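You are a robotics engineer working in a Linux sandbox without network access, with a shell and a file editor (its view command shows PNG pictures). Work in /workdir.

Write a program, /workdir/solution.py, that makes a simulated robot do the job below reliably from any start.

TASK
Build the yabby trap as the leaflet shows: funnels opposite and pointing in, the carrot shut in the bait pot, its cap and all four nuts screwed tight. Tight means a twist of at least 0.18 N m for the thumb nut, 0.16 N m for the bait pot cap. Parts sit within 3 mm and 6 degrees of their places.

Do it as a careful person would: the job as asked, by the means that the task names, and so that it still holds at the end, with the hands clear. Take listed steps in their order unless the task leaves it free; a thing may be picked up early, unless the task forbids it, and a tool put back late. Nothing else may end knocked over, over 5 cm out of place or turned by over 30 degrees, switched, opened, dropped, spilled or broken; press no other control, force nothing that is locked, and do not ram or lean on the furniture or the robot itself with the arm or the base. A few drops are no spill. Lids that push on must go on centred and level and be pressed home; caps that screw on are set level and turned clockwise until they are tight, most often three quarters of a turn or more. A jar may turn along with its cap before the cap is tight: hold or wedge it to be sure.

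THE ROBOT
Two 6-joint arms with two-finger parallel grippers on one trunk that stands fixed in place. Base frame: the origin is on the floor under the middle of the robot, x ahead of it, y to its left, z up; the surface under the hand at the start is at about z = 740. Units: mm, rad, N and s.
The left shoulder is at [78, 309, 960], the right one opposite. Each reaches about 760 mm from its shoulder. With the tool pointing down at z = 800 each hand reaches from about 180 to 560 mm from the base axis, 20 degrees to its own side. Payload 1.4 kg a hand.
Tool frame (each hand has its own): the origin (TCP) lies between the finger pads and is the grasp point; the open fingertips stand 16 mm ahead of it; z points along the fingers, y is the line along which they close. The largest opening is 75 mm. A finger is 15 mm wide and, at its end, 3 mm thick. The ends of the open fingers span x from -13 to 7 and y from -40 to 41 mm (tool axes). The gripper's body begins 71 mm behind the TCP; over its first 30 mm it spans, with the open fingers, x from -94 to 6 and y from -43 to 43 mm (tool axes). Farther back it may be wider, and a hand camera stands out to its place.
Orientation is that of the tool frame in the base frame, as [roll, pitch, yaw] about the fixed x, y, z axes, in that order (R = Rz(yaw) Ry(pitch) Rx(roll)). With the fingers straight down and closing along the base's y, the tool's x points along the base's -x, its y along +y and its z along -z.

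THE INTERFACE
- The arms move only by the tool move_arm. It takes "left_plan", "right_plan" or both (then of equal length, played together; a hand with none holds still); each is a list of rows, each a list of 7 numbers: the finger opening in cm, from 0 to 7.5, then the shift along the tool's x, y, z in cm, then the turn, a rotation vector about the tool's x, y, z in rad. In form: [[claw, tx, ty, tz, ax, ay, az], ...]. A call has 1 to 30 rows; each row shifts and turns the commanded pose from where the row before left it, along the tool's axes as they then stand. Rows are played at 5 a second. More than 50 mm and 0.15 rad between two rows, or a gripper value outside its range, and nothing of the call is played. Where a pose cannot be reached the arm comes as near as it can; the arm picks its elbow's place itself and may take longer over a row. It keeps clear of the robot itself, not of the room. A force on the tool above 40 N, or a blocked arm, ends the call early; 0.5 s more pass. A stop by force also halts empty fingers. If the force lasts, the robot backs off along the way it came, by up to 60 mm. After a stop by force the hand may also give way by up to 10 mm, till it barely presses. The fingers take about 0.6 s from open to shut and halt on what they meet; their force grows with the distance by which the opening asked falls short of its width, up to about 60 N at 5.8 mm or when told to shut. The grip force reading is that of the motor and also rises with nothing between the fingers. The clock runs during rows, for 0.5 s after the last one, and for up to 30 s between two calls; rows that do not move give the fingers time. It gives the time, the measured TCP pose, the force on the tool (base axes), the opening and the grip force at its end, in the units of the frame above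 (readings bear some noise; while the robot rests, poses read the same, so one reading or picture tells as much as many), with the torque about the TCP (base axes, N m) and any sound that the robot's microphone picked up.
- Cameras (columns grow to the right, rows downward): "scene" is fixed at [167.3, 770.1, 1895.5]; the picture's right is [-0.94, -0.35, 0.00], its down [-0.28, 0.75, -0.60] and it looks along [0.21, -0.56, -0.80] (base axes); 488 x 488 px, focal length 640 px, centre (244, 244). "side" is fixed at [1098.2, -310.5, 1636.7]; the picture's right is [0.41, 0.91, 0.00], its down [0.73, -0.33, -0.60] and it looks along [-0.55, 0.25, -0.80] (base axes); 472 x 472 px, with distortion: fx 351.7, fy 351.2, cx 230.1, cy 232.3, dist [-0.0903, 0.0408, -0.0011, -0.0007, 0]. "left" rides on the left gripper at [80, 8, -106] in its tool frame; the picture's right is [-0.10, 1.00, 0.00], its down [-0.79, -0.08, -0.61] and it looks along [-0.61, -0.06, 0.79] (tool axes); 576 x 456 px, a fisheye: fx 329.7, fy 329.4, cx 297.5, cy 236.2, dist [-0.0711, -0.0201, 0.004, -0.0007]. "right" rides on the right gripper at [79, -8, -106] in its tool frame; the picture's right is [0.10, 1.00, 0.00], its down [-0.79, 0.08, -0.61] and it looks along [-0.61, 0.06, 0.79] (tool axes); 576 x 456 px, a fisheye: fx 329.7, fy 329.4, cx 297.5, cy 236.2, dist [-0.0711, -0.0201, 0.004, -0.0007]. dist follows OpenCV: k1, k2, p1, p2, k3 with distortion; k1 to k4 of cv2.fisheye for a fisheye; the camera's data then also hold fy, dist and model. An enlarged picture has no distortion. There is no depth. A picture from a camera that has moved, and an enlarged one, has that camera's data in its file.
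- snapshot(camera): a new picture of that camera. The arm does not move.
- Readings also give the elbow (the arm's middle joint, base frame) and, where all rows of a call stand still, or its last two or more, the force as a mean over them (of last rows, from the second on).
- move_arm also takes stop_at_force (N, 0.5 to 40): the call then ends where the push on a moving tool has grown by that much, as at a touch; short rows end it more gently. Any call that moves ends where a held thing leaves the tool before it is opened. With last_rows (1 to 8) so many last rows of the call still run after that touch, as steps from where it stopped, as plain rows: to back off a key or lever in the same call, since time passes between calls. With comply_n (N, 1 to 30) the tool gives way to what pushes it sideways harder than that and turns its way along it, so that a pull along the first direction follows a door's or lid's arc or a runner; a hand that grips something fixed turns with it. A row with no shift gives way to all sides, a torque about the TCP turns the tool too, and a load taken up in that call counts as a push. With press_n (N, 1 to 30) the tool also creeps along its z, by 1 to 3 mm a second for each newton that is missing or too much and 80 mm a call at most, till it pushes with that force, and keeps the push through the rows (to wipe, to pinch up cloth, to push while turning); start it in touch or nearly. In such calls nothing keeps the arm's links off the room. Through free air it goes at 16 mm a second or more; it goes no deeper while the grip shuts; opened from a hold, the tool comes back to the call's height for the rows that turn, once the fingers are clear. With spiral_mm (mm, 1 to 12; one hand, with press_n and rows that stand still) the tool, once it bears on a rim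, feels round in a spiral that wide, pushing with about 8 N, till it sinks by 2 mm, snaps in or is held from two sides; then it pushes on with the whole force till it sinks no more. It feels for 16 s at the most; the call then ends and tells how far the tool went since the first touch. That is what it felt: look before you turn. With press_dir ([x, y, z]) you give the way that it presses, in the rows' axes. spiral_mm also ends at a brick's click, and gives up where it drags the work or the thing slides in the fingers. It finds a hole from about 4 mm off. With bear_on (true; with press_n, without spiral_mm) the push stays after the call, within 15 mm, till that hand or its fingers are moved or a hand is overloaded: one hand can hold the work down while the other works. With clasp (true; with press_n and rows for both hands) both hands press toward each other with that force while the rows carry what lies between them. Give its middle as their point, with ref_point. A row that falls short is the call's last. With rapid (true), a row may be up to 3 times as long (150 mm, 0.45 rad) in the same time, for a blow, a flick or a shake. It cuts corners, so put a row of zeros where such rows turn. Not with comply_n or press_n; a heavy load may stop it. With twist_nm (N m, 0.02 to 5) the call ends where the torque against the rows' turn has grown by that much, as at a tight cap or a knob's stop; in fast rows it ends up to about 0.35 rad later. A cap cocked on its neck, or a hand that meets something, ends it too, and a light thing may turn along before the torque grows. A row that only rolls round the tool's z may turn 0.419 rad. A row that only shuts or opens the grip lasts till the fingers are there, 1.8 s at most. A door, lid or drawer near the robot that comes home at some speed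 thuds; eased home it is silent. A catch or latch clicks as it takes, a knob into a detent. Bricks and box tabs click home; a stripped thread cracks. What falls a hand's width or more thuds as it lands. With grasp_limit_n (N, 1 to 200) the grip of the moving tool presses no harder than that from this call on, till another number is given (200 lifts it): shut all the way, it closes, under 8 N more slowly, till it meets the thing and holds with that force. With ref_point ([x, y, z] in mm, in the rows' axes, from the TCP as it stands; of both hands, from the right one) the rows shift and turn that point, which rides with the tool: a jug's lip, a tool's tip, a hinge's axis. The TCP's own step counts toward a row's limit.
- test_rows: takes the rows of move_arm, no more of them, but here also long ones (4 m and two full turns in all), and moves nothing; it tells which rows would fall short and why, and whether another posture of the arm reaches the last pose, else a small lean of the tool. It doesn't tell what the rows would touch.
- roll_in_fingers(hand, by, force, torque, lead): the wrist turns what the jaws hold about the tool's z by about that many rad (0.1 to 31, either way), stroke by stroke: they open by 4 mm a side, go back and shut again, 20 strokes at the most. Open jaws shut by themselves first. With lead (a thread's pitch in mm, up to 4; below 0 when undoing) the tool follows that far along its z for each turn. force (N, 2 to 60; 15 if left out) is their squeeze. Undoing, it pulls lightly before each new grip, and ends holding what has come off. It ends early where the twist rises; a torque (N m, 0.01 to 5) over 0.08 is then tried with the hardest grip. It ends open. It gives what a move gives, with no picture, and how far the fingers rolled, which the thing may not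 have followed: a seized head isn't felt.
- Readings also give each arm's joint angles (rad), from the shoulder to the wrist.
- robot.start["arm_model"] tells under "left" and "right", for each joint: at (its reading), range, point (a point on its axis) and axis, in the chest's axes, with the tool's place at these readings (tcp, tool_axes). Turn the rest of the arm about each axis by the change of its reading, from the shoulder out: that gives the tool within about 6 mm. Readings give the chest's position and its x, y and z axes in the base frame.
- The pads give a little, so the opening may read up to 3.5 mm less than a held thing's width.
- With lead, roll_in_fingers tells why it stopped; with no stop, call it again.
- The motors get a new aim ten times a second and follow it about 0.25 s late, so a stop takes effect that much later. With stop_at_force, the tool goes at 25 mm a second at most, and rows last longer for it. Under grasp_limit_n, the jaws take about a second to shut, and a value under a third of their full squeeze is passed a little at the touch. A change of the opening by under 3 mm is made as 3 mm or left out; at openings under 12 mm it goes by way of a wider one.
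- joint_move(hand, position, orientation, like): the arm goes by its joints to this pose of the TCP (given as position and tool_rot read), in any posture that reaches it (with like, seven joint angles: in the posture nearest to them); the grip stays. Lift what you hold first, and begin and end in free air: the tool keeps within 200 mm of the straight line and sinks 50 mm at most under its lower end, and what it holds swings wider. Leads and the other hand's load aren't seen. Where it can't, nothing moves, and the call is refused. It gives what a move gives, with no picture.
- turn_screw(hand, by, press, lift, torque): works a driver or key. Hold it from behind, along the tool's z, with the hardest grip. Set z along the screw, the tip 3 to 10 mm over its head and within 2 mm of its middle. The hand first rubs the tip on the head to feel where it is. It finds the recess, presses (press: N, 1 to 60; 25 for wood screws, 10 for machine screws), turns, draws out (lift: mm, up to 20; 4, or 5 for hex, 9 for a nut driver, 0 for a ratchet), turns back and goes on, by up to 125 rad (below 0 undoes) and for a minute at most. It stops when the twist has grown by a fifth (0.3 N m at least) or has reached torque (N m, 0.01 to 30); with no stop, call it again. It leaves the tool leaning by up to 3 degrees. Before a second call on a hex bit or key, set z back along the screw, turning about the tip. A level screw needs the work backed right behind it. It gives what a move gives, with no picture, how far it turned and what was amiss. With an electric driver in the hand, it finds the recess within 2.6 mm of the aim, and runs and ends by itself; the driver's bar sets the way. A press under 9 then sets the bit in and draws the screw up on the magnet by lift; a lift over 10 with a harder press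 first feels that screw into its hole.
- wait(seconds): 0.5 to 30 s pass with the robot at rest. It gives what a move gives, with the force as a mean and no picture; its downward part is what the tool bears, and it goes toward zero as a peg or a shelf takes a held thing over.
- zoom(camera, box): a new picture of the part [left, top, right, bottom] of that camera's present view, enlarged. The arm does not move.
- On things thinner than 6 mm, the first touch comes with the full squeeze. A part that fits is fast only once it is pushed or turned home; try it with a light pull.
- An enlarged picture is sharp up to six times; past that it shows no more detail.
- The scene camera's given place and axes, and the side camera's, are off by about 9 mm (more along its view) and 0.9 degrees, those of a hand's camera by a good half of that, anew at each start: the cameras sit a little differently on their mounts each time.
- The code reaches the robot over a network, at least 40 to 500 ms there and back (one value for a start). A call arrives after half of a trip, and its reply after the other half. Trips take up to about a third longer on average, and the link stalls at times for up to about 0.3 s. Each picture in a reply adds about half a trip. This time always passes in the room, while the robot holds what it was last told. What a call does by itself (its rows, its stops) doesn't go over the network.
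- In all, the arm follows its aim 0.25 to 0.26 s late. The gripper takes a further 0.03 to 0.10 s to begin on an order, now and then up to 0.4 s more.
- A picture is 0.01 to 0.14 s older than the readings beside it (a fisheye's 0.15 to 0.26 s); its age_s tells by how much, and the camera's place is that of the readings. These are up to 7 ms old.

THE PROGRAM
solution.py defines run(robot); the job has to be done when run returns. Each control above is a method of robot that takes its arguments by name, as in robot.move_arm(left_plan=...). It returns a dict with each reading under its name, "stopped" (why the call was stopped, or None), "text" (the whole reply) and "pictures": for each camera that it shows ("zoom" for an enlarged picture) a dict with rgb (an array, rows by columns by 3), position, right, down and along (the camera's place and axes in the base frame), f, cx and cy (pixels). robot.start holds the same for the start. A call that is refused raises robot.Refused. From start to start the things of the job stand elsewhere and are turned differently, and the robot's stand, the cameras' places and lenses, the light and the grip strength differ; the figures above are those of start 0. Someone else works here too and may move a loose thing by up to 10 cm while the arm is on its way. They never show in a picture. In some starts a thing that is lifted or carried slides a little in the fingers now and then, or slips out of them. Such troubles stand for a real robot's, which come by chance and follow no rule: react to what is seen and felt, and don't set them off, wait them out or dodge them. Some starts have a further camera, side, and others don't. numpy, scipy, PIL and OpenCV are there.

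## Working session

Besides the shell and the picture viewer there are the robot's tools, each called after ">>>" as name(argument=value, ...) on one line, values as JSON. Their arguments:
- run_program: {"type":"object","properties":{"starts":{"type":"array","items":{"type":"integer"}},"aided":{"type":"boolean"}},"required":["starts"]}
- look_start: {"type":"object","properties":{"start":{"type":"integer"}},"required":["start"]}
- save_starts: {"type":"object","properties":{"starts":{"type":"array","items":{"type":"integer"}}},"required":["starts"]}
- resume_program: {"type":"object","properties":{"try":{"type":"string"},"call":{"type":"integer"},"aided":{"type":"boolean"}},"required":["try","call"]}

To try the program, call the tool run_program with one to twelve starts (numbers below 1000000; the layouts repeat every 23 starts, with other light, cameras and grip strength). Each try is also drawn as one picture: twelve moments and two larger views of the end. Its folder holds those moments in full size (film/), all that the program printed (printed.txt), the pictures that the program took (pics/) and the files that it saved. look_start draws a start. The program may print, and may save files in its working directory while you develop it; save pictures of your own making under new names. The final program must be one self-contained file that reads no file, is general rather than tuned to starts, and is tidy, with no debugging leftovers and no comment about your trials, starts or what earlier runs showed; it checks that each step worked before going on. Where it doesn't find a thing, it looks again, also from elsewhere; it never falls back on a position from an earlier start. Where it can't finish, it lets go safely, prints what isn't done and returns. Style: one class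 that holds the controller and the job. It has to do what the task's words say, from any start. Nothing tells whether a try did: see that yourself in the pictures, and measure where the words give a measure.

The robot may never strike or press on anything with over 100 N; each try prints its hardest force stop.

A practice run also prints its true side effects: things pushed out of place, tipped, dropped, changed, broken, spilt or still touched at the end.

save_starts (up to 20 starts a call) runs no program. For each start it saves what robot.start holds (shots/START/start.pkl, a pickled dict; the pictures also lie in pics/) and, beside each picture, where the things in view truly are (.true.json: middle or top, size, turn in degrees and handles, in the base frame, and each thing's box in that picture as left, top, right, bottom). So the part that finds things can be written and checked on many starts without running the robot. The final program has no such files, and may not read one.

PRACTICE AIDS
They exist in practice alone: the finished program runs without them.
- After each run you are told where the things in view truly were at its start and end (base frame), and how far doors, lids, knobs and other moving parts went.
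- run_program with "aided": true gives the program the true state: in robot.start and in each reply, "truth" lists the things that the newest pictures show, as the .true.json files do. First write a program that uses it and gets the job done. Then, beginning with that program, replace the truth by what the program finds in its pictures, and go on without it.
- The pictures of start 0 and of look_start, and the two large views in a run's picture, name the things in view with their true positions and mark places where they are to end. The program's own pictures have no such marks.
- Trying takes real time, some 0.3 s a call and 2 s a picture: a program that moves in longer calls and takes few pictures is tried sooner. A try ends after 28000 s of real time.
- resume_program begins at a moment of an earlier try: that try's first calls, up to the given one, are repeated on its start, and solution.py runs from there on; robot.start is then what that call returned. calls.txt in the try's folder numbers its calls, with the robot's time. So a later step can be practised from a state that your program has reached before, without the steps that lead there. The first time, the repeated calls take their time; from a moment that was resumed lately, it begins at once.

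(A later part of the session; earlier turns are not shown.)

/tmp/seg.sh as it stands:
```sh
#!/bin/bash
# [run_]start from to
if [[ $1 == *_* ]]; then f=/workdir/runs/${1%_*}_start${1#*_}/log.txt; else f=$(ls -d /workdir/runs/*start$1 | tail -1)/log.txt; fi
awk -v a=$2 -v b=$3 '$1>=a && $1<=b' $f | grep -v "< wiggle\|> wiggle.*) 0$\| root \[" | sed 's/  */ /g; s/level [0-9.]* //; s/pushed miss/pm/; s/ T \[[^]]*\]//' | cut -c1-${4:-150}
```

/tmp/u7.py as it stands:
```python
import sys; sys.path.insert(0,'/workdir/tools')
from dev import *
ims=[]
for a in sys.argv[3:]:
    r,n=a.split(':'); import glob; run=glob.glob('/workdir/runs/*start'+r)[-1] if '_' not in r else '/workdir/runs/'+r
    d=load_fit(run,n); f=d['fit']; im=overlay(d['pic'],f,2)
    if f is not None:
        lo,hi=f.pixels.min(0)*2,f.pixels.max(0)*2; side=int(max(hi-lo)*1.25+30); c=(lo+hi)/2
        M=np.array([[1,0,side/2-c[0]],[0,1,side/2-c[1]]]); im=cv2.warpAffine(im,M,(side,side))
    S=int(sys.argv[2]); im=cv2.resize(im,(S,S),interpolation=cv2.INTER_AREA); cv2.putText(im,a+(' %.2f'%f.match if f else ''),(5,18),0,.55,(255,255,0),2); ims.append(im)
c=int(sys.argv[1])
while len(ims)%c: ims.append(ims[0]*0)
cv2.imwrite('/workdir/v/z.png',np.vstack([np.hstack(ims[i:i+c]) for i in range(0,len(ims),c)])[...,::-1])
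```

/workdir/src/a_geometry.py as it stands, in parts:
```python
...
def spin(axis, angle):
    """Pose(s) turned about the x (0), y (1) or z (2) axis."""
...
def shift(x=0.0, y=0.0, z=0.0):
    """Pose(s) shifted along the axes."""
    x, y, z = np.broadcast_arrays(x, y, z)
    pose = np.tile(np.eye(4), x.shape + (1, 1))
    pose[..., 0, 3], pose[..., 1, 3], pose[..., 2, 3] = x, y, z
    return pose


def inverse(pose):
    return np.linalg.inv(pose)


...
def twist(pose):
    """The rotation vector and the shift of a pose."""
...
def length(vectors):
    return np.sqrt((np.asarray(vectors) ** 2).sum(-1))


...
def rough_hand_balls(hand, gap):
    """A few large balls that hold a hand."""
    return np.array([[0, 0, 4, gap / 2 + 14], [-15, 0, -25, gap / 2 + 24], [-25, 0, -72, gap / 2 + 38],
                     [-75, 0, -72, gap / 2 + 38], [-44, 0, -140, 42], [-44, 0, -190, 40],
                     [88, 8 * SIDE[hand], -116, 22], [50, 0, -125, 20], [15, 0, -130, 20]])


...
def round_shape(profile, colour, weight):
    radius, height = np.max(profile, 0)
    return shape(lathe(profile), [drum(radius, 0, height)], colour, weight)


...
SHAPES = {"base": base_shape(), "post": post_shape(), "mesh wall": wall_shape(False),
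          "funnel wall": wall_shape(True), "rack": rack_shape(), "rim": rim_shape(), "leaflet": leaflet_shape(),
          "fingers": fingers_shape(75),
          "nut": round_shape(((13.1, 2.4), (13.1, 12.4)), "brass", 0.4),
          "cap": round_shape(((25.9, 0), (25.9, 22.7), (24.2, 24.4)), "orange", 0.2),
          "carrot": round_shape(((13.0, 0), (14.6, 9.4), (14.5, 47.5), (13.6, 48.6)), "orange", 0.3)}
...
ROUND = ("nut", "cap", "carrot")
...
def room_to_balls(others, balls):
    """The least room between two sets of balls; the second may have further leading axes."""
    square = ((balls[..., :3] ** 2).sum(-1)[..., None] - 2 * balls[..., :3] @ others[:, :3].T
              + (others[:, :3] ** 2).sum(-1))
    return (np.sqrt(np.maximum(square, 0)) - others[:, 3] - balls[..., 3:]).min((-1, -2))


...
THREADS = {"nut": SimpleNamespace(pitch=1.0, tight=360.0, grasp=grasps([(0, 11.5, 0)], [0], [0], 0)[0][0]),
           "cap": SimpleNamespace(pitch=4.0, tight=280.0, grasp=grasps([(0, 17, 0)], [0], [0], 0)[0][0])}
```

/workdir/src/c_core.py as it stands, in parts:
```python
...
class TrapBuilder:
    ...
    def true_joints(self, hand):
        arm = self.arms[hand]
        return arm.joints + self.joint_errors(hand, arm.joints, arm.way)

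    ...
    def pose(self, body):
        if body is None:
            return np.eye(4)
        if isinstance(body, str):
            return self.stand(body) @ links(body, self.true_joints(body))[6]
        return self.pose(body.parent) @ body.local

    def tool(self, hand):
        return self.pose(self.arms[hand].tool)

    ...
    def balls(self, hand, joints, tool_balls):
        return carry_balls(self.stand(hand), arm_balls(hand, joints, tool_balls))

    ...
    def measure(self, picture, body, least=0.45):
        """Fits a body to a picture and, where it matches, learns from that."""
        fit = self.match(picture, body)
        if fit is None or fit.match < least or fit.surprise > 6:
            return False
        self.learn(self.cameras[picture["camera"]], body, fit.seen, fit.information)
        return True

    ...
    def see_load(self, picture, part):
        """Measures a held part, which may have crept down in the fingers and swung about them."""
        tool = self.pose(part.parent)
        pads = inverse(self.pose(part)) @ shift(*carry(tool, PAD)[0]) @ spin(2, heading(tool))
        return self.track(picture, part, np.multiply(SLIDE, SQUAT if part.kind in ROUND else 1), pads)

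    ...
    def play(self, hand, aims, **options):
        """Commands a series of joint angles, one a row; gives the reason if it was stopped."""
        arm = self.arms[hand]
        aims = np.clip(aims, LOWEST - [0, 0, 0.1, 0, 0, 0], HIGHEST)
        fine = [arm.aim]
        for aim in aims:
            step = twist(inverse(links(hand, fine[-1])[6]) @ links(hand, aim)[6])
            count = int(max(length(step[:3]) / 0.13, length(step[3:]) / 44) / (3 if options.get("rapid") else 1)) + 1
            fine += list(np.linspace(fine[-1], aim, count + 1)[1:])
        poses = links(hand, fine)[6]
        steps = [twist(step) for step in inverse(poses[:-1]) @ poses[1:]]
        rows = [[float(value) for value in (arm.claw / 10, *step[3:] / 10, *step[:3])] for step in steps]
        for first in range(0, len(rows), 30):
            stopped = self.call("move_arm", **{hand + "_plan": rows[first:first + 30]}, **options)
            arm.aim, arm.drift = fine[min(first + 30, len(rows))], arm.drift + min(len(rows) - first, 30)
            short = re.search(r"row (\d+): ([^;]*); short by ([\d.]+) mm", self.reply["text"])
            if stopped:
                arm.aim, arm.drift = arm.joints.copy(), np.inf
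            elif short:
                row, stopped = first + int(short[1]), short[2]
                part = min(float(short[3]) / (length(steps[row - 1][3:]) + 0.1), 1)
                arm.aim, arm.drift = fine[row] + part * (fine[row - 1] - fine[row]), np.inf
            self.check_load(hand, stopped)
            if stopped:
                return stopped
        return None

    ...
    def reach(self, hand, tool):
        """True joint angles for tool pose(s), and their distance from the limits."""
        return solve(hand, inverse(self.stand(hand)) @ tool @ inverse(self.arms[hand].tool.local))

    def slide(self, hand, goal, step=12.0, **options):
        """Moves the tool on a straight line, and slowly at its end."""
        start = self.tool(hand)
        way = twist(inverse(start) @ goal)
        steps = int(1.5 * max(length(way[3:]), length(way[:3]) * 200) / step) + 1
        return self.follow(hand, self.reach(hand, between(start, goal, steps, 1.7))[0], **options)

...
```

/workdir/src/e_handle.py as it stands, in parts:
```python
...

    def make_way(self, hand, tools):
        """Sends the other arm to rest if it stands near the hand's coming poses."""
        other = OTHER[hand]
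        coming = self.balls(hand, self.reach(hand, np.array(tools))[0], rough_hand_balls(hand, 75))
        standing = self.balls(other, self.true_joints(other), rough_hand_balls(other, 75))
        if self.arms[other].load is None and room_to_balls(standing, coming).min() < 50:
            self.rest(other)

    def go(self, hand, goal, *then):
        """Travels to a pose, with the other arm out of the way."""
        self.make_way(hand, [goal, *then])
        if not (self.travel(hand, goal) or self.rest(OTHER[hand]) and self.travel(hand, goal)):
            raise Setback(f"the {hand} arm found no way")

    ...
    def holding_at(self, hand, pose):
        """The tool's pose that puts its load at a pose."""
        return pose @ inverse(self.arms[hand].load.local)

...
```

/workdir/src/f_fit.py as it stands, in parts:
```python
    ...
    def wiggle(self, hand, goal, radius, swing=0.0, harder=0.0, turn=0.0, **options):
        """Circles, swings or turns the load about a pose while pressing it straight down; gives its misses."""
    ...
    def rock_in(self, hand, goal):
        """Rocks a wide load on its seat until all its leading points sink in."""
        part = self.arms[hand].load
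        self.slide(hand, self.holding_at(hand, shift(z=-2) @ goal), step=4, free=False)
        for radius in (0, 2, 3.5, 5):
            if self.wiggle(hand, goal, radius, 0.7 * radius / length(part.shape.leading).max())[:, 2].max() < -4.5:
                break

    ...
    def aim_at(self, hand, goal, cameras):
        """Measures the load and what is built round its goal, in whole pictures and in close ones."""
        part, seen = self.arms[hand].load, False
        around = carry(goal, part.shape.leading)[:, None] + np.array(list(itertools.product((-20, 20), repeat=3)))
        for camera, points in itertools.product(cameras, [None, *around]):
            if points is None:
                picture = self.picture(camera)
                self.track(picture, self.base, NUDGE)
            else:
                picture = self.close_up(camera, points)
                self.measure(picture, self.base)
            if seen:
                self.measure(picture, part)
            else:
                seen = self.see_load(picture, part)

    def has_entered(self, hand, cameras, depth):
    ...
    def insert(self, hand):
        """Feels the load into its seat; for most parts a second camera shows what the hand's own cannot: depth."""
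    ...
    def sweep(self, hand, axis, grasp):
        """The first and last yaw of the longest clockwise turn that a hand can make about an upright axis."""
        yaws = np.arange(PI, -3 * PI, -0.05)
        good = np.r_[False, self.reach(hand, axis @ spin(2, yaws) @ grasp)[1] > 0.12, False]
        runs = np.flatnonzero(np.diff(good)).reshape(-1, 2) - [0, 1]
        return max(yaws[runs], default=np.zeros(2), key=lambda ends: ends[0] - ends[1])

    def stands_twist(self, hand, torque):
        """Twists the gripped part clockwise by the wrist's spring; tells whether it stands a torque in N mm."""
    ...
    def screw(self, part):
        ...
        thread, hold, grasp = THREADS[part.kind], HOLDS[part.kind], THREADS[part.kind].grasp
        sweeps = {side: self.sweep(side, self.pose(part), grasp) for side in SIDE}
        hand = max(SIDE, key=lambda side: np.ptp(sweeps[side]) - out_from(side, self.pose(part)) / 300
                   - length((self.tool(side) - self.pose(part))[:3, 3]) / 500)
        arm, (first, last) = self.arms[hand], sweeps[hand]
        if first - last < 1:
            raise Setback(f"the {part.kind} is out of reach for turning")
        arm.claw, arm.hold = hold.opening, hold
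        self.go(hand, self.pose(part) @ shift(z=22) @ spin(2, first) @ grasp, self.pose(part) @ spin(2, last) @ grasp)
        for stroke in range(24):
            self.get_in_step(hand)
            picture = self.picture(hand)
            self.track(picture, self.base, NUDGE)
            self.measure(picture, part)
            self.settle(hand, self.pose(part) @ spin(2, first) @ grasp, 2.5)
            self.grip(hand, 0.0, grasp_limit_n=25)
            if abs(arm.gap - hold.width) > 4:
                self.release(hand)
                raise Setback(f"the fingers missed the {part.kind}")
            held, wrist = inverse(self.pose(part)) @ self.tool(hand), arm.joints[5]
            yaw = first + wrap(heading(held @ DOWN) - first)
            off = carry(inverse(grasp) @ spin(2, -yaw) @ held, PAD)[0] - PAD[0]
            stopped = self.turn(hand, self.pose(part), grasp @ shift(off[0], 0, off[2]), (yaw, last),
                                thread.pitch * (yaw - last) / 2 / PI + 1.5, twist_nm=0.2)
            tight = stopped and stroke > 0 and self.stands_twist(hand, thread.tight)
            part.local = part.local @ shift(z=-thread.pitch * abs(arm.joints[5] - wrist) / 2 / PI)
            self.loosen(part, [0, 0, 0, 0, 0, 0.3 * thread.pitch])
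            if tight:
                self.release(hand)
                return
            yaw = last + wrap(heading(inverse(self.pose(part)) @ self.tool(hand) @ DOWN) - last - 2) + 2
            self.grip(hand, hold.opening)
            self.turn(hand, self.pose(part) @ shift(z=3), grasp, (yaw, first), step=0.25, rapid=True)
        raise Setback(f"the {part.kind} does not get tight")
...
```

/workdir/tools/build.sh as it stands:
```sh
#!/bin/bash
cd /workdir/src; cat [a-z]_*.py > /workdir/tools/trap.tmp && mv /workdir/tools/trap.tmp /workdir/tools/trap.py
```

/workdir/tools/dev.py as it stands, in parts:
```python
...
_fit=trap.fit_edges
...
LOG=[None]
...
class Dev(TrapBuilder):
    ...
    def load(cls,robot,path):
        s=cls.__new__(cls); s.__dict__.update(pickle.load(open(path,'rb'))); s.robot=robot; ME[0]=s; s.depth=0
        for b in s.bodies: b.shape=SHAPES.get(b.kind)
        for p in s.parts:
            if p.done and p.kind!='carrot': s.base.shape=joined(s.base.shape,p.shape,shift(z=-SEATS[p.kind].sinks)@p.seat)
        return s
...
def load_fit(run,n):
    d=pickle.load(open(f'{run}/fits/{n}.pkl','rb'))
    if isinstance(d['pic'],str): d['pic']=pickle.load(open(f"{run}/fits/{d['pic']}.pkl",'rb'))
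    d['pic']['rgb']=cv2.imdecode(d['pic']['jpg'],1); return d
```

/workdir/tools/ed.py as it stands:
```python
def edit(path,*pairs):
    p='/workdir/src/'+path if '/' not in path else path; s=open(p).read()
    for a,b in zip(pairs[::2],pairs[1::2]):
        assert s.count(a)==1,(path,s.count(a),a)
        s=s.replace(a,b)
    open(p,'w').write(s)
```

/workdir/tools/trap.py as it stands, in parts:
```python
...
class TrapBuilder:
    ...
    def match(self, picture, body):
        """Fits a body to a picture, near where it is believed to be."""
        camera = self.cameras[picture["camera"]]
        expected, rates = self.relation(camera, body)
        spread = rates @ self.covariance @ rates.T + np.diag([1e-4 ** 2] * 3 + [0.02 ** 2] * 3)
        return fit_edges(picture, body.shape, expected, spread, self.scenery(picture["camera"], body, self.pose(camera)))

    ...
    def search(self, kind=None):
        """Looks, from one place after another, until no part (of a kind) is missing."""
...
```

>>> resume_program(try="runs/043_start341", call=121)

```text
start 341: the program ran to its end; ended at 380 s after 80 calls; force stops 0; side effects: none; picture: runs/047_start341/film.png
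truly, at the start (base frame, mm): yabby trap base middle [301.0, 7.0, 811.0], turned -177.0 degrees; corner post middle [362.0, 451.0, 796.0], turned -102.0 degrees; mesh wall middle [556.0, 143.0, 800.0], turned 2.0 degrees; corner post middle [420.0, 386.0, 796.0], turned -99.0 degrees; mesh wall middle [554.0, 197.0, 800.0], turned 2.0 degrees; corner post middle [465.0, 511.0, 796.0], turned -89.0 degrees; funnel wall middle [551.0, 260.0, 800.0], turned 2.0 degrees; corner post middle [354.0, 334.0, 796.0], turned -70.0 degrees; funnel wall middle [550.0, 314.0, 800.0], turned 2.0 degrees; carrot chunk middle [428.0, -336.0, 764.0], turned -105.0 degrees; top rim middle [767.0, -253.0, 764.0], turned -5.0 degrees; thumb nut middle [344.0, -422.0, 746.0], turned 110.0 degrees; thumb nut middle [302.0, -204.0, 746.0], turned 41.0 degrees; thumb nut middle [543.0, -369.0, 746.0], turned -108.0 degrees; thumb nut middle [521.0, -574.0, 746.0], turned -37.0 degrees; bait pot cap middle [497.0, -134.0, 752.0], turned -16.0 degrees
truly, at the end (base frame, mm): yabby trap base middle [324.0, -6.0, 811.0], turned -179.0 degrees; corner post middle [362.0, 451.0, 796.0], turned -102.0 degrees; mesh wall middle [556.0, 143.0, 800.0], turned 2.0 degrees; corner post middle [420.0, 386.0, 796.0], turned -99.0 degrees; mesh wall middle [554.0, 197.0, 800.0], turned 2.0 degrees; corner post middle [465.0, 511.0, 796.0], turned -89.0 degrees; funnel wall middle [551.0, 260.0, 800.0], turned 2.0 degrees; corner post middle [354.0, 334.0, 796.0], turned -70.0 degrees; funnel wall middle [550.0, 314.0, 800.0], turned 2.0 degrees; top rim middle [767.0, -253.0, 764.0], turned -5.0 degrees; thumb nut middle [344.0, -422.0, 746.0], turned 110.0 degrees; thumb nut middle [299.0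, -262.0, 746.0], turned 39.0 degrees; thumb nut middle [543.0, -369.0, 746.0], turned -108.0 degrees; thumb nut middle [521.0, -574.0, 746.0], turned -37.0 degrees; bait pot cap middle [324.0, -6.0, 793.0], turned 170.0 degrees; wall rack middle [553.0, 222.0, 755.0], turned 2.0 degrees
Setback: the cap stands 4 mm too high.
```

```bash
cd /workdir; /tmp/seg.sh 047_341 129 205 170 | grep -v "scene\|side" | head -130
```

```text
 129 230 grip 0 r tcp [ 418.7 -236.9 766. ] lag [ 0 4 3 -7 -2 -4] F [-1.6, -1.2, 1.1] gap 50.9 53.9
 130 232 < fetch cap@417,-237 
 130 232 > insert right
 130 232 > go right P(324 -6 837 y-15 t1) P(324 -6 812 y-15 t1) P(324 -6 809 y-15 t1)
 132 243 > view left [cap@322,-7 base@323,-5] [323.7 -5.8 786.2] [200 450] [P(324 -6 812 y-15 t1) P(324 -6 809 y-15 t1)]
 133 248 < view True 
 133 248 > aim_at right P(324 -6 798 y150 t0) [left]
 134 248 fit 200 left base match 0.81 n 350 surprise 0.8 stout -0.0 move [ 0.1 0.1 -0.1 -1.1 0.2 -0.1]
 134 248 fit 201 left cap match 0.79 n 16 surprise 1.3 stout -0.8 move [0. 0. 0. 0.6 0.5 1.2]
 135 248 fit 202 left base match 0.80 n 320 surprise 2.2 stout -0.7 move [-0.1 -0. -0. 0.2 -0.2 0.1]
 135 248 fit 203 left cap match 0.76 n 66 surprise 2.8 stout 0.8 move [-0.3 -0.2 0.1 -0.2 -0.8 0.6]
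 136 251 > aim_at right P(324 -6 786 y150 t0) [left right]
 137 251 fit 204 left base match 0.81 n 332 surprise 0.6 stout -0.1 move [ 0. -0. -0. -0. 0.1 -0.1]
 137 251 fit 205 left cap match 0.64 n 16 surprise 0.7 stout -0.3 move [ 0. 0.1 0. 0.3 0.2 -0.5]
 137 251 fit 206 left cap match 0.65 n 16 surprise 0.6 stout -0.4 move [-0.1 0.8 0. 0.2 0.2 -0.6]
 137 251 fit 207 left cap match 0.66 n 16 surprise 0.5 stout -0.3 move [ 0.5 1. -0.1 0.1 0.4 -0.8]
 138 251 fit 208 left base match 0.94 n 225 surprise 2.0 stout -0.8 move [-0.1 -0. -0. 0.1 -0.1 0.1]
 138 251 fit 209 left cap match 0.54 n 64 surprise 2.9 stout 0.9 move [-0.1 -0.3 -0.2 -0.1 -0.4 1. ]
 139 251 fit 210 right base match 0.86 n 281 surprise 2.1 stout -0.5 move [ 0. -0.1 0.1 -0.1 1.1 -0.6]
 139 251 fit 211 right cap match 0.58 n 49 surprise 3.0 stout 0.6 move [-0. 0.1 0. -1.1 -0.1 -0.5]
 140 251 fit 212 right base match 0.85 n 164 surprise 1.8 stout -0.7 move [ 0. 0. 0. -0.1 0.1 0.2]
 140 251 fit 213 right cap match 0.59 n 69 surprise 1.7 stout 1.0 move [-0. -0.1 0. -0.1 0.1 -0. ]
 140 251 > thread_on right P(323 -5 786 y150 t0)
 141 255 pm [0. 0.2 3.1] r tcp [323.1 -4.7 812.7] lag [ 1 11 11 -15 3 -1] F [0.3, -1.9, 2.8] gap 50.9 53.9
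 141 255 > wiggle right P(323 -5 786 y150 t0) 1.50
 142 262 pm [ 0.3 0.7 -0.8] r tcp [323.4 -4.2 810.8] lag [ -3 4 11 10 -13 -2] F [-0.6, 1.3, 1.3] gap 50.9 53.8
 143 263 grip 0 r tcp [323.3 -4.1 810.7] lag [ -3 4 11 10 -13 -3] F [0.5, 1.5, 1.4] gap 51.0 28.2
 143 263 > wiggle right P(323 -5 786 y150 t0) 1.00 turn=-4.05 twist_nm=0.25
 144 269 TEXT right hand out of reach, approached as far as the arm can: row 16 (row 16: the arm would meet the other arm; short by 2.0 mm and 0.052 rad)
 144 269 pm [-0.2 0. -1.7] r tcp [324.8 -4.7 809. ] lag [ -8 22 -2 -19 -6 9] F [-4.0, -4.2, 2.6] gap 51.1 27.7
 145 270 pm [-0.3 -0.8 0.3] r tcp [324.5 -5.5 810.3] lag [ -2 -25 -9 16 10 -2] F [-0.2, 1.5, -4.9] gap 51.1 27.8
 145 270 < thread_on True 
 145 270 > release right
 146 272 pm [-0.1 0.3 -0.5] r tcp [324.4 -5.2 809.8] lag [-1 -7 2 0 3 -1] F [-4.6, -4.5, -0.6] gap 51.1 28.0
 147 273 grip 75 r tcp [324.3 -5. 809.9] lag [-2 -6 1 2 1 -2] F [-1.5, -1.7, -0.3] gap 75.0 0.0
 148 275 > screw cap@323,-5
 148 275 > go right P(322 -5 831 y-16 t0) P(323 -6 809 y111 t0)
 151 280 fit 214 right base match 0.87 n 277 surprise 1.8 stout -0.4 move [-0.1 -0.1 0.1 -0.2 -0.9 0.2]
 151 280 fit 215 right cap match 0.70 n 54 surprise 1.1 stout 1.0 move [ 0. -0.1 -0. -0.1 0. 1.2]
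 153 285 grip 0 r tcp [321.9 -3.6 811.9] lag [ 0 13 1 5 6 -1] F [0.1, -0.8, 1.4] gap 51.1 19.9
 154 289 TEXT right hand out of reach, approached as far as the arm can: row 12 (row 12: the arm would meet the other arm; short by 0.0 mm and 0.122 rad)
 154 289 pm [-2.1 3.1 3.4] r tcp [323.5 -3.7 811.2] lag [-18 25 -32 23 -9 126] F [-4.0, -3.6, -1.0] gap 51.1 20.8
 155 291 grip 75 r tcp [323.8 -3.1 811.3] lag [-19 25 -32 25 -11 128] F [1.4, 1.6, -0.5] gap 75.0 0.0
 156 293 pm [ 3.2 -1.5 0.5] r tcp [324.9 -6.9 813. ] lag [ 5 3 -19 4 10 140] F [1.7, 4.3, -1.8] gap 75.0 0.1
 158 294 fit 216 right base match 0.83 n 284 surprise 3.1 stout -0.6 move [-0.2 -0.1 -0.3 0.4 -1.1 -0.4]
 158 294 fit 217 right cap match 0.62 n 55 surprise 0.9 stout 0.6 move [ 0.1 -0.1 0. -0. -0.1 0.1]
 160 299 grip 0 r tcp [323.2 -3.9 809.5] lag [ 4 8 -6 7 3 0] F [-1.3, -3.1, 0.6] gap 50.9 26.1
 161 302 TEXT right hand out of reach, approached as far as the arm can: row 12 (row 12: the arm would meet the other arm; short by 0.0 mm and 0.105 rad)
 161 302 pm [-1.6 0.9 2.9] r tcp [324. -5.2 808.3] lag [-17 25 -30 22 -10 116] F [-3.2, -3.2, -0.1] gap 50.9 25.6
 161 302 > stands_twist right 280.00
 162 303 grip 0 r tcp [324. -5.3 808.2] lag [-15 24 -29 22 -7 110] F [-3.6, -4.6, 1.6] gap 50.5 52.5
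 163 304 pm [ 1.6 -0.6 0.1] r tcp [325.7 -5.8 808.4] lag [-15 14 -13 7 -5 82] F [-0.8, 2.2, 0.9] gap 50.5 52.1
 163 304 < stands_twist True 
 163 304 > release right
 164 306 pm [-0. -0.3 -0.2] r tcp [325.6 -6. 808.2] lag [-11 8 -15 5 -5 86] F [-1.8, -0.7, -0.1] gap 50.5 52.4
 165 307 grip 75 r tcp [326.5 -5.4 808. ] lag [-10 7 -15 6 0 104] F [0.6, 1.6, -0.1] gap 74.5 0.0
 166 309 > height_over_seat cap@323,-5
 167 309 fit 218 right base match 0.88 n 308 surprise 2.4 stout -0.5 move [-0. -0. -0.2 1.3 -1.4 -0.1]
 167 309 fit 219 right cap match 0.77 n 44 surprise 1.1 stout 1.0 move [-0. 0. 0. -0.2 0.1 -0.1]
 168 309 fit 220 left base match 0.85 n 333 surprise 2.4 stout -0.0 move [ 0. 0. 0.3 0.3 1.1 -0.2]
 168 309 fit 221 left cap match 0.72 n 23 surprise 0.8 stout 0.2 move [ 0. -0. 0. 0.4 -0.1 -0.6]
 168 309 fit 222 left cap match 0.72 n 23 surprise 0.6 stout 0.2 move [ 0. -0. 0. 0.5 -0.4 -0.5]
 168 309 fit 223 left cap match 0.72 n 23 surprise 0.4 stout 0.1 move [ 0.1 -0.1 0. 0.7 -0.9 -0.3]
 168 309 > view right [cap@323,-6 base@323,-6] [323.1 -5.9 799.1] [170 350]
 170 315 < view True 
 171 315 fit 224 right base match 0.64 n 368 surprise 2.2 stout -0.8 move [ 0.1 0. 0.1 -1.5 1.2 0.4]
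 171 315 fit 225 right base match 0.64 n 371 surprise 1.3 stout -0.8 move [ 0. 0. 0.1 -1.5 1.3 0.3]
 171 315 fit 226 right base match 0.64 n 368 surprise 0.9 stout -0.6 move [ 0. 0. 0.1 -1.5 1.3 0.3]
 171 315 fit 227 right cap match 0.65 n 31 surprise 1.7 stout 0.8 move [ 0. -0.1 0. 0.4 0.1 0.4]
 171 315 fit 228 right cap match 0.66 n 31 surprise 1.2 stout 0.8 move [ 0.1 -0.1 0. 0.7 0. 0.4]
 171 315 fit 229 right cap match 0.71 n 30 surprise 1.0 stout 0.6 move [ 0.4 -0.3 0.3 0.1 0.4 0.9]
 171 315 < height_over_seat 4.38 
 171 315 < mount SETBACK the cap stands 4 mm too high
 171 315 > recover
 171 315 > search
 171 315 > mount cap
 171 315 > height_over_seat cap@322,-5
 172 315 fit 230 right base match 0.65 n 365 surprise 0.8 stout -0.8 move [ 0. -0. 0. 0. 0.1 -0. ]
 172 315 fit 231 right base match 0.65 n 373 surprise 0.9 stout -0.8 move [ 0. -0. 0. 0. 0.1 -0. ]
 172 315 fit 232 right base match 0.66 n 369 surprise 0.8 stout -0.7 move [ 0. -0. 0. 0. 0.1 -0.1]
 172 315 fit 233 right cap match 0.65 n 31 surprise 0.9 stout 0.7 move [ 0.1 -0. 0. 0.1 -0. 0.1]
 172 315 fit 234 right cap match 0.66 n 31 surprise 0.9 stout 0.7 move [ 0.1 -0.1 0. 0.1 0. 0.2]
 172 315 fit 235 right cap match 0.67 n 31 surprise 1.0 stout 0.5 move [ 0.5 -0.2 0.2 -0.8 0.4 0.6]
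 173 315 fit 236 left base match 0.85 n 338 surprise 1.3 stout -0.1 move [ 0. 0. 0.1 0.5 -0.3 -0.1]
 173 315 fit 237 left cap match 0.72 n 23 surprise 0.6 stout 0.1 move [-0. -0. 0. -0.2 -0.2 -0.1]
 173 315 > view right [cap@323,-5 base@323,-5] [322.9 -5.4 798.8] [170 350]
 174 322 < view True 
 175 322 fit 238 right base match 0.80 n 254 surprise 1.3 stout -0.3 move [ 0.1 0. 0.1 -0.9 0.5 0.1]
 175 322 fit 239 right cap match 0.52 n 40 surprise 2.0 stout 1.0 move [-0.1 0. 0. -0.5 -0.3 0.4]
 175 322 fit 240 right cap match 0.54 n 40 surprise 1.4 stout 1.0 move [-0.2 0.1 0. -0.5 -0.6 0.4]
 175 322 fit 241 right cap match 0.69 n 31 surprise 1.0 stout 0.6 move [-0.4 0.1 0.1 -0.4 0.6 1.1]
 175 322 < height_over_seat 4.66 
 175 322 > screw cap@323,-5
 175 322 > go right P(323 -5 831 y-16 t0) P(324 -6 809 y111 t0)
 177 329 fit 242 right base match 0.86 n 275 surprise 1.3 stout -0.5 move [-0. 0. 0.1 -0.9 -0.3 -0.2]
 177 329 fit 243 right cap match 0.71 n 52 surprise 1.0 stout 0.7 move [-0.1 -0.1 -0. 0. 0.2 0. ]
 179 334 grip 0 r tcp [321.8 -3.6 808. ] lag [ 2 6 7 -2 2 2] F [-1.0, -0.7, 3.0] gap 50.9 26.5
 180 338 TEXT right hand out of reach, approached as far as the arm can: row 12 (row 12: the arm would meet the other arm; short by 1.0 mm and 0.122 rad)
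 180 338 pm [-2.3 4. 3.2] r tcp [323.4 -2.7 807. ] lag [-6 9 -4 8 -7 17] F [-3.0, -3.0, -0.5] gap 50.9 25.9
 181 341 grip 75 r tcp [323.9 -2. 807.3] lag [-8 10 -4 11 -9 19] F [0.0, -0.7, 0.6] gap 74.8 0.1
 182 343 pm [ 1.2 -0.4 0.1] r tcp [323.3 -5.8 811.1] lag [ -7 -12 6 -4 5 -3] F [-1.7, -0.3, -0.7] gap 74.8 0.2
 184 344 fit 244 right base match 0.84 n 280 surprise 1.4 stout -0.5 move [-0. -0. -0.1 0.5 -0.8 -0.1]
 184 344 fit 245 right cap match 0.69 n 56 surprise 1.6 stout 1.1 move [ 0. -0.1 -0. -0.1 0.2 -0.4]
 187 349 grip 0 r tcp [322. -4.4 806. ] lag [ 0 6 4 13 6 7] F [-0.3, 1.1, 1.1] gap 50.5 21.0
 188 353 TEXT right hand out of reach, approached as far as the arm can: row 12 (row 12: the arm would meet the other arm; short by 1.0 mm and 0.105 rad)
 188 353 pm [-2.5 3. 3. ] r tcp [323.6 -4.3 804.9] lag [ -6 10 -6 9 -11 1] F [-2.6, -3.0, 0.2] gap 50.5 21.1
 188 353 > stands_twist right 280.00
 189 354 grip 0 r tcp [323.6 -4.3 804.8] lag [-5 9 -5 7 -9 1] F [-4.0, -4.4, 0.7] gap 50.2 51.6
 190 356 pm [0.2 0.1 0. ] r tcp [323.8 -4.2 804.8] lag [ -9 15 -16 12 -1 46] F [-0.8, -1.0, 0.6] gap 50.2 51.8
 190 356 < stands_twist True 
 190 356 > release right
 191 357 pm [0.3 0.2 0.3] r tcp [324. -4. 805.1] lag [-3 -1 0 -1 0 21] F [-1.9, 0.0, 0.3] gap 50.2 51.9
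 192 358 grip 75 r tcp [323.6 -4.4 804.5] lag [-4 1 -6 2 1 31] F [1.9, 1.6, 0.3] gap 75.0 0.0
 193 360 > height_over_seat cap@323,-6
 194 360 fit 246 right base match 0.90 n 249 surprise 1.7 stout -0.5 move [ 0. 0. -0.2 -0.2 -0.7 0.2]
 194 360 fit 247 right cap match 0.77 n 44 surprise 1.1 stout 1.1 move [-0. -0. 0. -0.1 0. 0.2]
 195 360 fit 248 left base match 0.85 n 329 surprise 1.8 stout -0.1 move [0. 0. 0.2 0.9 0.2 0.1]
 195 360 fit 249 left cap match 0.75 n 23 surprise 0.5 stout 0.3 move [ 0. -0. 0. 0.2 -0. -0.2]
 195 360 > view right [cap@323,-6 base@323,-6] [323.2 -6.2 797.3] [170 350]
 197 366 < view True 
 198 366 fit 250 right base match 0.79 n 364 surprise 1.9 stout -0.3 move [-0. 0.1 0. -1.5 0.5 -0.4]
 198 366 fit 251 right cap match 0.62 n 41 surprise 0.6 stout 0.3 move [ 0. 0. -0. 0.2 0.1 0.1]
 198 366 fit 252 right cap match 0.62 n 41 surprise 0.5 stout 0.3 move [ 0. 0. -0. 0.1 0.2 0.2]
 198 366 fit 253 right cap match 0.81 n 30 surprise 0.8 stout 0.1 move [ 0.3 0.4 -0.1 -0.8 0.9 0.7]
 198 366 < height_over_seat 2.92 
 198 366 SAVED s198
 198 366 > rest left
 199 372 < rest True 
 199 372 > rest right
 201 380 < rest True 
```

```bash
cd /workdir; /tmp/seg.sh 046_341 1112 1134 170 | grep -v "scene\|side\| base match" | head -40
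```

```text
1112 2581 > search
1112 2581 > take nut@356,-538 choice(right tilt 30 at [ 0. 3.6 20.5] goal P(429 104 875 y136 t0) cost 1.77)
1112 2581 > go right P(333 -515 812 y136 t30) P(343 -526 786 y136 t30) P(354 -536 760 y136 t30) P(354 -536 795 y136 t30)
1115 2589 fit 1041 right nut match 0.85 n 46 surprise 1.0 stout -0.9 move [-0. 0. -0. -0.3 -0.3 0. ]
1118 2594 fit 1042 right nut match 0.88 n 39 surprise 1.2 stout -0.5 move [-0. -0. 0. 0.6 -0.2 -0. ]
1119 2595 grip 0 r tcp [ 354.5 -536.1 761.2] lag [ -1 11 -2 -11 2 -4] F [-2.2, 1.1, 2.5] gap 22.9 53.8
1120 2597 < fetch nut@357,-538 
1120 2597 > insert right
1120 2597 > go right P(427 102 928 y-134 t30) P(427 102 903 y-134 t30) P(427 102 897 y-134 t30)
1122 2606 > view left [nut@426,105 base@318,-8] [429.1 104.4 881.9] [200 450] [P(427 102 903 y-134 t30) P(427 102 897 y-134 t30)]
1123 2611 < view True 
1123 2611 > aim_at right P(429 104 894 y136 t0) [left]
1124 2611 fit 1046 left nut match 0.87 n 9 surprise 1.8 stout 1.3 move [ 0. 0. 0. 0.1 -0.2 -2.4]
1125 2611 fit 1048 left nut match 0.50 n 32 surprise 4.2 stout -0.1 move [-0. 0.1 0. 0.1 -0.1 1.1]
1126 2614 > aim_at right P(429 104 882 y136 t0) [left right]
1127 2614 fit 1052 left nut match 0.52 n 9 surprise 1.3 stout 0.4 move [-0.1 0. 0. 0. 0. -2. ]
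1127 2614 fit 1053 left nut match 0.64 n 9 surprise 0.6 stout 0.3 move [-0.9 0. 0. -0. -0.1 -2. ]
1127 2614 fit 1054 left nut match 0.71 n 10 surprise 0.3 stout 0.2 move [-1.4 0.3 -0. -0.1 -0.1 -2. ]
1128 2614 fit 1056 left nut match 0.46 n 28 surprise 1.5 stout 0.4 move [-0. 0. -0. -0.3 0.5 -0.7]
1129 2614 fit 1058 right nut match 0.90 n 20 surprise 6.1 stout -1.0 move [-0.7 0.1 0. -0.1 -1.5 2.4] LOW
1130 2614 fit 1060 right nut match 0.16 n 23 surprise 1.7 stout -1.5 move [ 0.2 -0. -0. 0.2 0.2 -0.2] LOW
1130 2614 > tap_in right P(430 104 882 y135 t0)
1131 2619 pm [-0.5 0.6 2.3] r tcp [427. 101.8 907.9] lag [ 1 10 8 -16 10 2] F [0.8, 0.0, 0.8] gap 22.9 54.2
1132 2620 pm [-1.5 -2. -3.6] r tcp [426.2 99.3 904. ] lag [ 1 14 5 4 4 1] F [-2.4, -2.7, 1.6] gap 22.9 53.5
1132 2620 > wiggle right P(429 102 882 y135 t0) 2
1133 2627 pm [-1.1 -1.1 -1. ] r tcp [424.9 97.8 903. ] lag [-3 25 -6 6 -4 -3] F [-4.0, -4.1, 0.4] gap 22.9 53.8
1133 2627 > is_caught right
1134 2628 pm [0.3 0.4 1.1] r tcp [421.6 101.7 904.1] lag [ 5 -4 0 -9 3 9] F [0.0, -1.4, -1.5] gap 22.9 53.9
```

```bash
cd /workdir; python3 /tmp/u7.py 3 400 046_start341:1046 046_start341:1048 046_start341:1056 046_start341:1058 046_start341:1060 046_start341:1054; grep -n "def hidden" -A22 src/a_geometry.py
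```

```text
446:def hidden(points, solids, balls):
447-    """Which points (camera axes) lie behind the solids or the balls."""
448-    distance = length(points)
449-    rays = points / distance[:, None]
450-    depth = rays @ balls[:, :3].T
451-    aside = length(balls[:, :3]) ** 2 - depth ** 2
452-    covered = ((aside < balls[:, 3] ** 2) & (depth > 0) & (depth < distance[:, None] + balls[:, 3] / 2)).any(1)
453-    for pose, half in solids:
454-        normals = pose[:3, :3] @ SLABS.T
455-        inner = half - 0.4
456-        if half[3] == half[0]:
457-            inner = inner * [0.92, 0.92, 1, 0.92, 0.92]
458-        rate, middle = rays @ normals + 1e-9, pose[:3, 3] @ normals
459-        first, second = (middle - inner) / rate, (middle + inner) / rate
460-        enter, leave = np.minimum(first, second).max(1), np.maximum(first, second).min(1)
461-        covered |= (enter < leave) & (leave > 0) & (enter < distance)
462-    return covered
463-
464-
465-# ------------------------------------------------------------------ how the parts are held and where they go
466-
467-PAD = np.array([[1.0, 0.0, 9.0]])
468-BACK_OFF = 60.0
```

View /workdir/v/z.png

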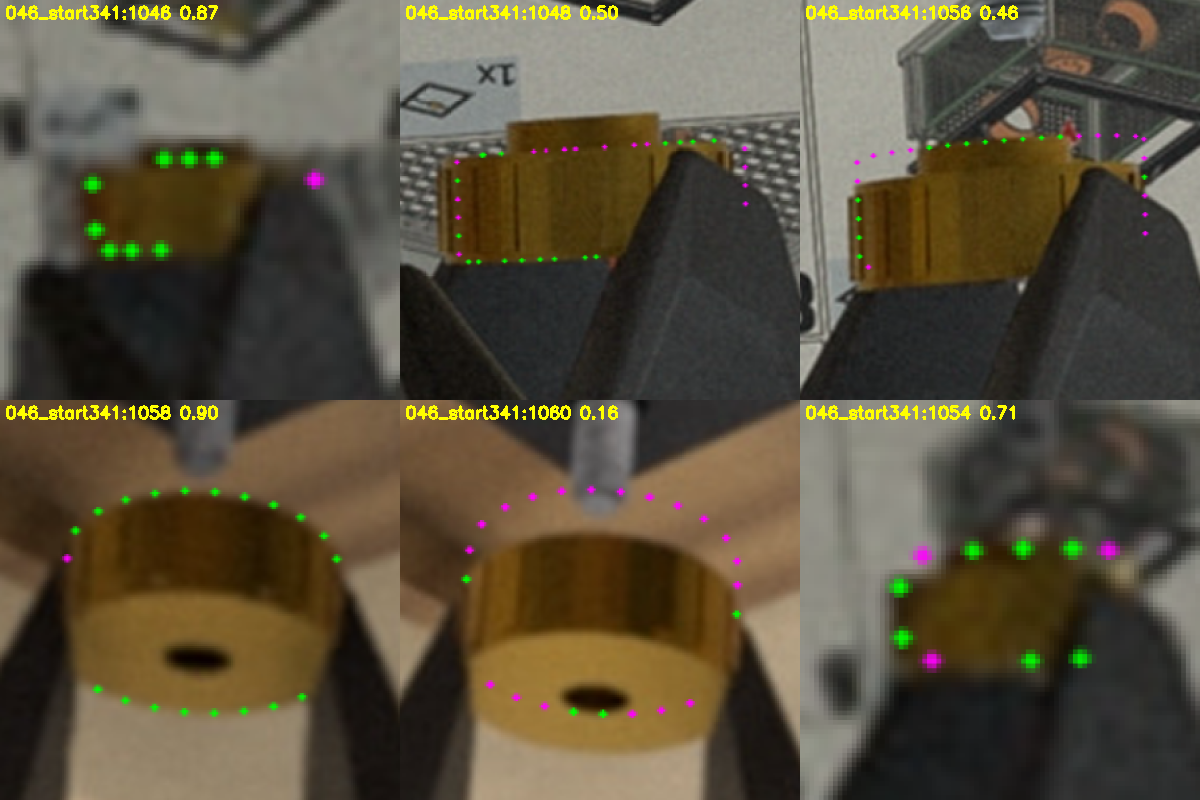

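```bash
cd /workdir; cat > /tmp/y6.py <<'EOF'
import re,glob,collections
C=collections.Counter()
for f in sorted(glob.glob('/workdir/runs/04[123]*/log.txt')):
    st=0
    for l in open(f):
        if '> aim_at' in l: st=1
        if '< aim_at' in l: st=0
        m=re.search(r'fit \d+ (left|right) ([a-z ]+) match',l)
        if st and m: C[m[2],'LOW' in l]+=1
        if 'TEXT' in l: C[re.sub(r'[\d.]+','#',l.split('TEXT')[1].strip())[:170]]+=1
for k in sorted(C,key=str): print(k,C[k])
EOF
python3 /tmp/y6.py
```

```text
('base', False) 3058
('base', True) 32
('cap', False) 282
('carrot', False) 143
('carrot', True) 1
('funnel wall', False) 525
('funnel wall', True) 2
('mesh wall', False) 579
('mesh wall', True) 4
('nut', False) 352
('post', False) 352
('rim', False) 438
('rim', True) 5
heard: thud 3
heard: thud, thud 1
left hand out of reach, approached as far as the arm can: row # (row #: the arm would meet the robot's body; short by # mm and # rad) 7
right hand out of reach, approached as far as the arm can: row # (row #: the arm would meet the other arm; short by # mm and # rad) 9
right hand out of reach, approached as far as the arm can: row # (row #: the arm would meet the robot's body; short by # mm and # rad) 1
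```

```bash
cd /workdir; python3 - <<'EOF'
import re,glob
for f in sorted(glob.glob('/workdir/runs/04[123]*/log.txt')):
    ctx=[]
    for l in open(f):
        m=re.match(r' *\d+ +\d+( +)> (\w+)',l)
        if m: d=len(m[1]); ctx=[c for c in ctx if c[0]<d]+[(d,m[2])]
        if 'would meet' in l: print(f.split('/')[3],l.split()[0],[c[1] for c in ctx],l.split('(')[1].strip()[:90])
EOF
```

```text
041_start327 115 ['place_base', 'haul', 'release'] row 4: the arm would meet the robot's body; short by 3.0 mm and 0.0 rad)
041_start327 128 ['recover'] row 1: the arm would meet the robot's body; short by 16.0 mm and 0.035 rad)
041_start327 139 ['mount', 'insert', 'tap_in', 'wiggle'] row 1: the arm would meet the other arm; short by 4.0 mm and 0.017 rad)
041_start327 142 ['mount', 'insert', 'tap_in', 'wiggle'] row 1: the arm would meet the other arm; short by 7.0 mm and 0.017 rad)
041_start327 144 ['mount', 'insert', 'tap_in', 'wiggle'] row 1: the arm would meet the other arm; short by 8.0 mm and 0.0 rad)
041_start327 146 ['mount', 'insert', 'tap_in', 'wiggle'] row 1: the arm would meet the other arm; short by 8.0 mm and 0.0 rad)
041_start327 148 ['mount', 'insert', 'tap_in', 'wiggle'] row 1: the arm would meet the other arm; short by 7.0 mm and 0.0 rad)
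041_start327 150 ['mount', 'insert', 'tap_in', 'wiggle'] row 1: the arm would meet the other arm; short by 7.0 mm and 0.0 rad)
041_start327 152 ['mount', 'insert', 'tap_in', 'wiggle'] row 1: the arm would meet the other arm; short by 9.0 mm and 0.0 rad)
041_start327 154 ['mount', 'insert', 'tap_in', 'wiggle'] row 5: the arm would meet the other arm; short by 4.0 mm and 0.0 rad)
041_start327 155 ['mount', 'insert', 'tap_in', 'wiggle'] row 4: the arm would meet the other arm; short by 7.0 mm and 0.017 rad)
041_start328 101 ['place_base', 'haul', 'take', 'go'] row 4: the arm would meet the robot's body; short by 6.0 mm and 0.0 rad)
041_start346 273 ['mount', 'insert', 'wiggle'] row 12: the arm would meet the robot's body; short by 9.0 mm and 0.035 rad)
041_start349 328 ['mount', 'insert', 'wiggle'] row 12: the arm would meet the robot's body; short by 7.0 mm and 0.035 rad)
041_start362 116 ['place_base', 'haul', 'release'] row 3: the arm would meet the robot's body; short by 4.0 mm and 0.0 rad)
043_start339 268 ['mount', 'insert', 'wiggle'] row 12: the arm would meet the robot's body; short by 6.0 mm and 0.017 rad)
043_start340 339 ['mount', 'insert', 'wiggle'] row 12: the arm would meet the robot's body; short by 5.0 mm and 0.017 rad)
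```

```bash
cd /workdir; python3 - <<'EOF'
import sys; sys.path.insert(0,'tools')
from ed import edit
edit('a_geometry.py','''round_shape(((13.1, 2.4), (13.1, 12.4)), "brass", 0.4)''','''round_shape(((6.9, 0), (13.1, 2.4), (13.1, 12.4)), "brass", 0.4)''')
edit('f_fit.py',
'''            if seen:
                self.measure(picture, part)
            else:
                seen = self.see_load(picture, part)
''','''            if points is not None or part.kind not in ROUND:
                seen = seen and self.measure(picture, part) or self.see_load(picture, part)
''',
'''        self.slide(hand, self.holding_at(hand, shift(z=-2) @ goal), step=4, free=False)
        self.wiggle(hand, goal, 1.5)
''','''        self.make_way(hand, self.holding_at(hand, goal @ spin(2, np.linspace(0, turn, 9))), 90)
        self.slide(hand, self.holding_at(hand, shift(z=-2) @ goal), step=4, free=False)
        self.wiggle(hand, goal, 1.5)
''',
'''        self.go(hand, self.pose(part) @ shift(z=22) @ spin(2, first) @ grasp, self.pose(part) @ spin(2, last) @ grasp)
''','''        self.make_way(hand, self.pose(part) @ spin(2, np.linspace(first, last, 9)) @ grasp, 90)
        self.go(hand, self.pose(part) @ shift(z=22) @ spin(2, first) @ grasp)
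''',
'''            tight = stopped and stroke > 0 and self.stands_twist(hand, thread.tight)
''','''            tight = "torque" in (stopped or "") and stroke > 0 and self.stands_twist(hand, thread.tight)
''')
edit('e_handle.py','''    def make_way(self, hand, tools):''','''    def make_way(self, hand, tools, wanted=50):''',
'''room_to_balls(standing, coming).min() < 50:''','''room_to_balls(standing, coming).min() < wanted:''')
edit('c_core.py','''short by ([\\d.]+) mm", self.reply["text"])''','''short by ([\\d.]+) mm and ([\\d.]+) rad", self.reply["text"])''',
'''                part = min(float(short[3]) / (length(steps[row - 1][3:]) + 0.1), 1)
''','''                turn, way = length(steps[row - 1].reshape(2, 3))
                part = min((float(short[3]) + 100 * float(short[4])) / (way + 100 * turn + 0.1), 1)
''')
EOF
tools/build.sh; grep -rhoP "short by [^)]*\)" runs/04*/log.txt runs/03*/log.txt | sed 's/[0-9.]\+/#/g' | sort | uniq -c; grep -rhoP "STOPPED.*" runs/04*/log.txt | sed 's/[0-9.]\+/#/g' | sort | uniq -c | cut -c1-200
cat > /tmp/y7.py <<'EOF'
import sys,glob; sys.path.insert(0,'/workdir/tools')
from dev import *
import dev; dev.LOG[0]=open('/dev/null','w')
s=Dev.load(None,'/workdir/runs/047_start341/s198.pkl')
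print(s.tool('left')[:3,3])
cap=[p for p in s.parts if p.kind=='cap'][0]; g=THREADS['cap'].grasp; first,last=s.sweep('right',s.pose(cap),g)
tools=s.pose(cap) @ spin(2, np.linspace(first, last, 12)) @ g
coming = s.balls('right', s.reach('right', np.array(tools))[0], rough_hand_balls('right', 75)); standing = s.balls('left', s.true_joints('left'), rough_hand_balls('left', 75))
print(room_to_balls(standing, coming))
for name,ns in (('046',(1048,1056)),('045',(884,890))):
  for n in ns:
    d=load_fit('/workdir/runs/%s_start341'%name,n); f=dev._fit(d['pic'],SHAPES['nut'],d['expected'],d['spread']+np.diag([0,0,0,1,1,4.]),d['scenery']); print(n,f.match,f.points,f.stout,twist(inverse(d['expected'])@f.pose)[3:])
EOF
python3 /tmp/y7.py
```

```text
     56 short by # mm and # rad)
     64 STOPPED move_arm INJECTED the held thing left the tool
      1 STOPPED move_arm stopped in row # (left hand): the force on the tool passed its limit at # N (the readings are from after the stop); the commanded pose is now the measured one
      2 STOPPED move_arm stopped in row # (left hand): the held thing left the tool; the commanded pose is now the measured one
     63 STOPPED move_arm stopped in row # (left hand): the torque grew by the amount asked; the commanded pose is now the measured one
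      2 STOPPED move_arm stopped in row # (right hand): the held thing left the tool; the commanded pose is now the measured one
     77 STOPPED move_arm stopped in row # (right hand): the torque grew by the amount asked; the commanded pose is now the measured one
[391.9 158.  900.9]
[ 54.6  42.8  19.7  -5.8 -22.9 -24.8 -10.4   4.   19.3  36.1  51.8  63.9]
1048 0.814306224101675 28 0.7793637407366095 [-0.4  0.5  0.8]
1056 0.686821326713397 16 -0.023196932553882124 [-0.3  0.6  1.1]
884 0.8502626228976081 12 -0.66474687895051 [0.1 0.2 0.7]
890 0.9588406057402638 24 -2.356970817591281 [ 0.4  0.  -0.1]
```

```bash
cd /workdir; python3 - <<'EOF'
import sys; sys.path.insert(0,'tools')
from ed import edit
edit('f_fit.py','''np.linspace(0, turn, 9))), 90)''','''np.linspace(0, turn, 9))))''',
'''        self.make_way(hand, self.pose(part) @ spin(2, np.linspace(first, last, 9)) @ grasp, 90)
        self.go(hand, self.pose(part) @ shift(z=22) @ spin(2, first) @ grasp)
''','''        self.go(hand, *self.pose(part) @ shift(z=np.linspace(22, 0, 9)) @ spin(2, np.linspace(first, last, 9)) @ grasp)
''')
edit('e_handle.py','''    def make_way(self, hand, tools, wanted=50):''','''    def make_way(self, hand, tools):''',
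'''room_to_balls(standing, coming).min() < wanted:''','''room_to_balls(standing, coming).min() < 50:''')
EOF
tools/build.sh
```

```text
(no output)
```

>>> resume_program(try="runs/043_start341", call=121)

```text
start 341: the program ran to its end; ended at 348 s after 51 calls; force stops 0; side effects: none; picture: runs/048_start341/film.png
truly, at the start (base frame, mm): yabby trap base middle [301.0, 7.0, 811.0], turned -177.0 degrees; corner post middle [362.0, 451.0, 796.0], turned -102.0 degrees; mesh wall middle [556.0, 143.0, 800.0], turned 2.0 degrees; corner post middle [420.0, 386.0, 796.0], turned -99.0 degrees; mesh wall middle [554.0, 197.0, 800.0], turned 2.0 degrees; corner post middle [465.0, 511.0, 796.0], turned -89.0 degrees; funnel wall middle [551.0, 260.0, 800.0], turned 2.0 degrees; corner post middle [354.0, 334.0, 796.0], turned -70.0 degrees; funnel wall middle [550.0, 314.0, 800.0], turned 2.0 degrees; carrot chunk middle [428.0, -336.0, 764.0], turned -105.0 degrees; top rim middle [767.0, -253.0, 764.0], turned -5.0 degrees; thumb nut middle [344.0, -422.0, 746.0], turned 110.0 degrees; thumb nut middle [302.0, -204.0, 746.0], turned 41.0 degrees; thumb nut middle [543.0, -369.0, 746.0], turned -108.0 degrees; thumb nut middle [521.0, -574.0, 746.0], turned -37.0 degrees; bait pot cap middle [497.0, -134.0, 752.0], turned -16.0 degrees
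truly, at the end (base frame, mm): yabby trap base middle [325.0, -5.0, 811.0], turned -179.0 degrees; corner post middle [362.0, 451.0, 796.0], turned -102.0 degrees; mesh wall middle [556.0, 143.0, 800.0], turned 2.0 degrees; corner post middle [420.0, 386.0, 796.0], turned -99.0 degrees; mesh wall middle [554.0, 197.0, 800.0], turned 2.0 degrees; corner post middle [465.0, 511.0, 796.0], turned -89.0 degrees; funnel wall middle [551.0, 260.0, 800.0], turned 2.0 degrees; corner post middle [354.0, 334.0, 796.0], turned -70.0 degrees; funnel wall middle [550.0, 314.0, 800.0], turned 2.0 degrees; carrot chunk middle [324.0, -5.0, 771.0], turned -60.0 degrees; top rim middle [767.0, -253.0, 764.0], turned -5.0 degrees; thumb nut middle [344.0, -422.0, 746.0], turned 110.0 degrees; thumb nut middle [299.0, -262.0, 746.0], turned 39.0 degrees; thumb nut middle [543.0, -369.0, 746.0], turned -108.0 degrees; thumb nut middle [521.0, -574.0, 746.0], turned -37.0 degrees; bait pot cap middle [325.0, -5.0, 791.0], turned -41.0 degrees
```

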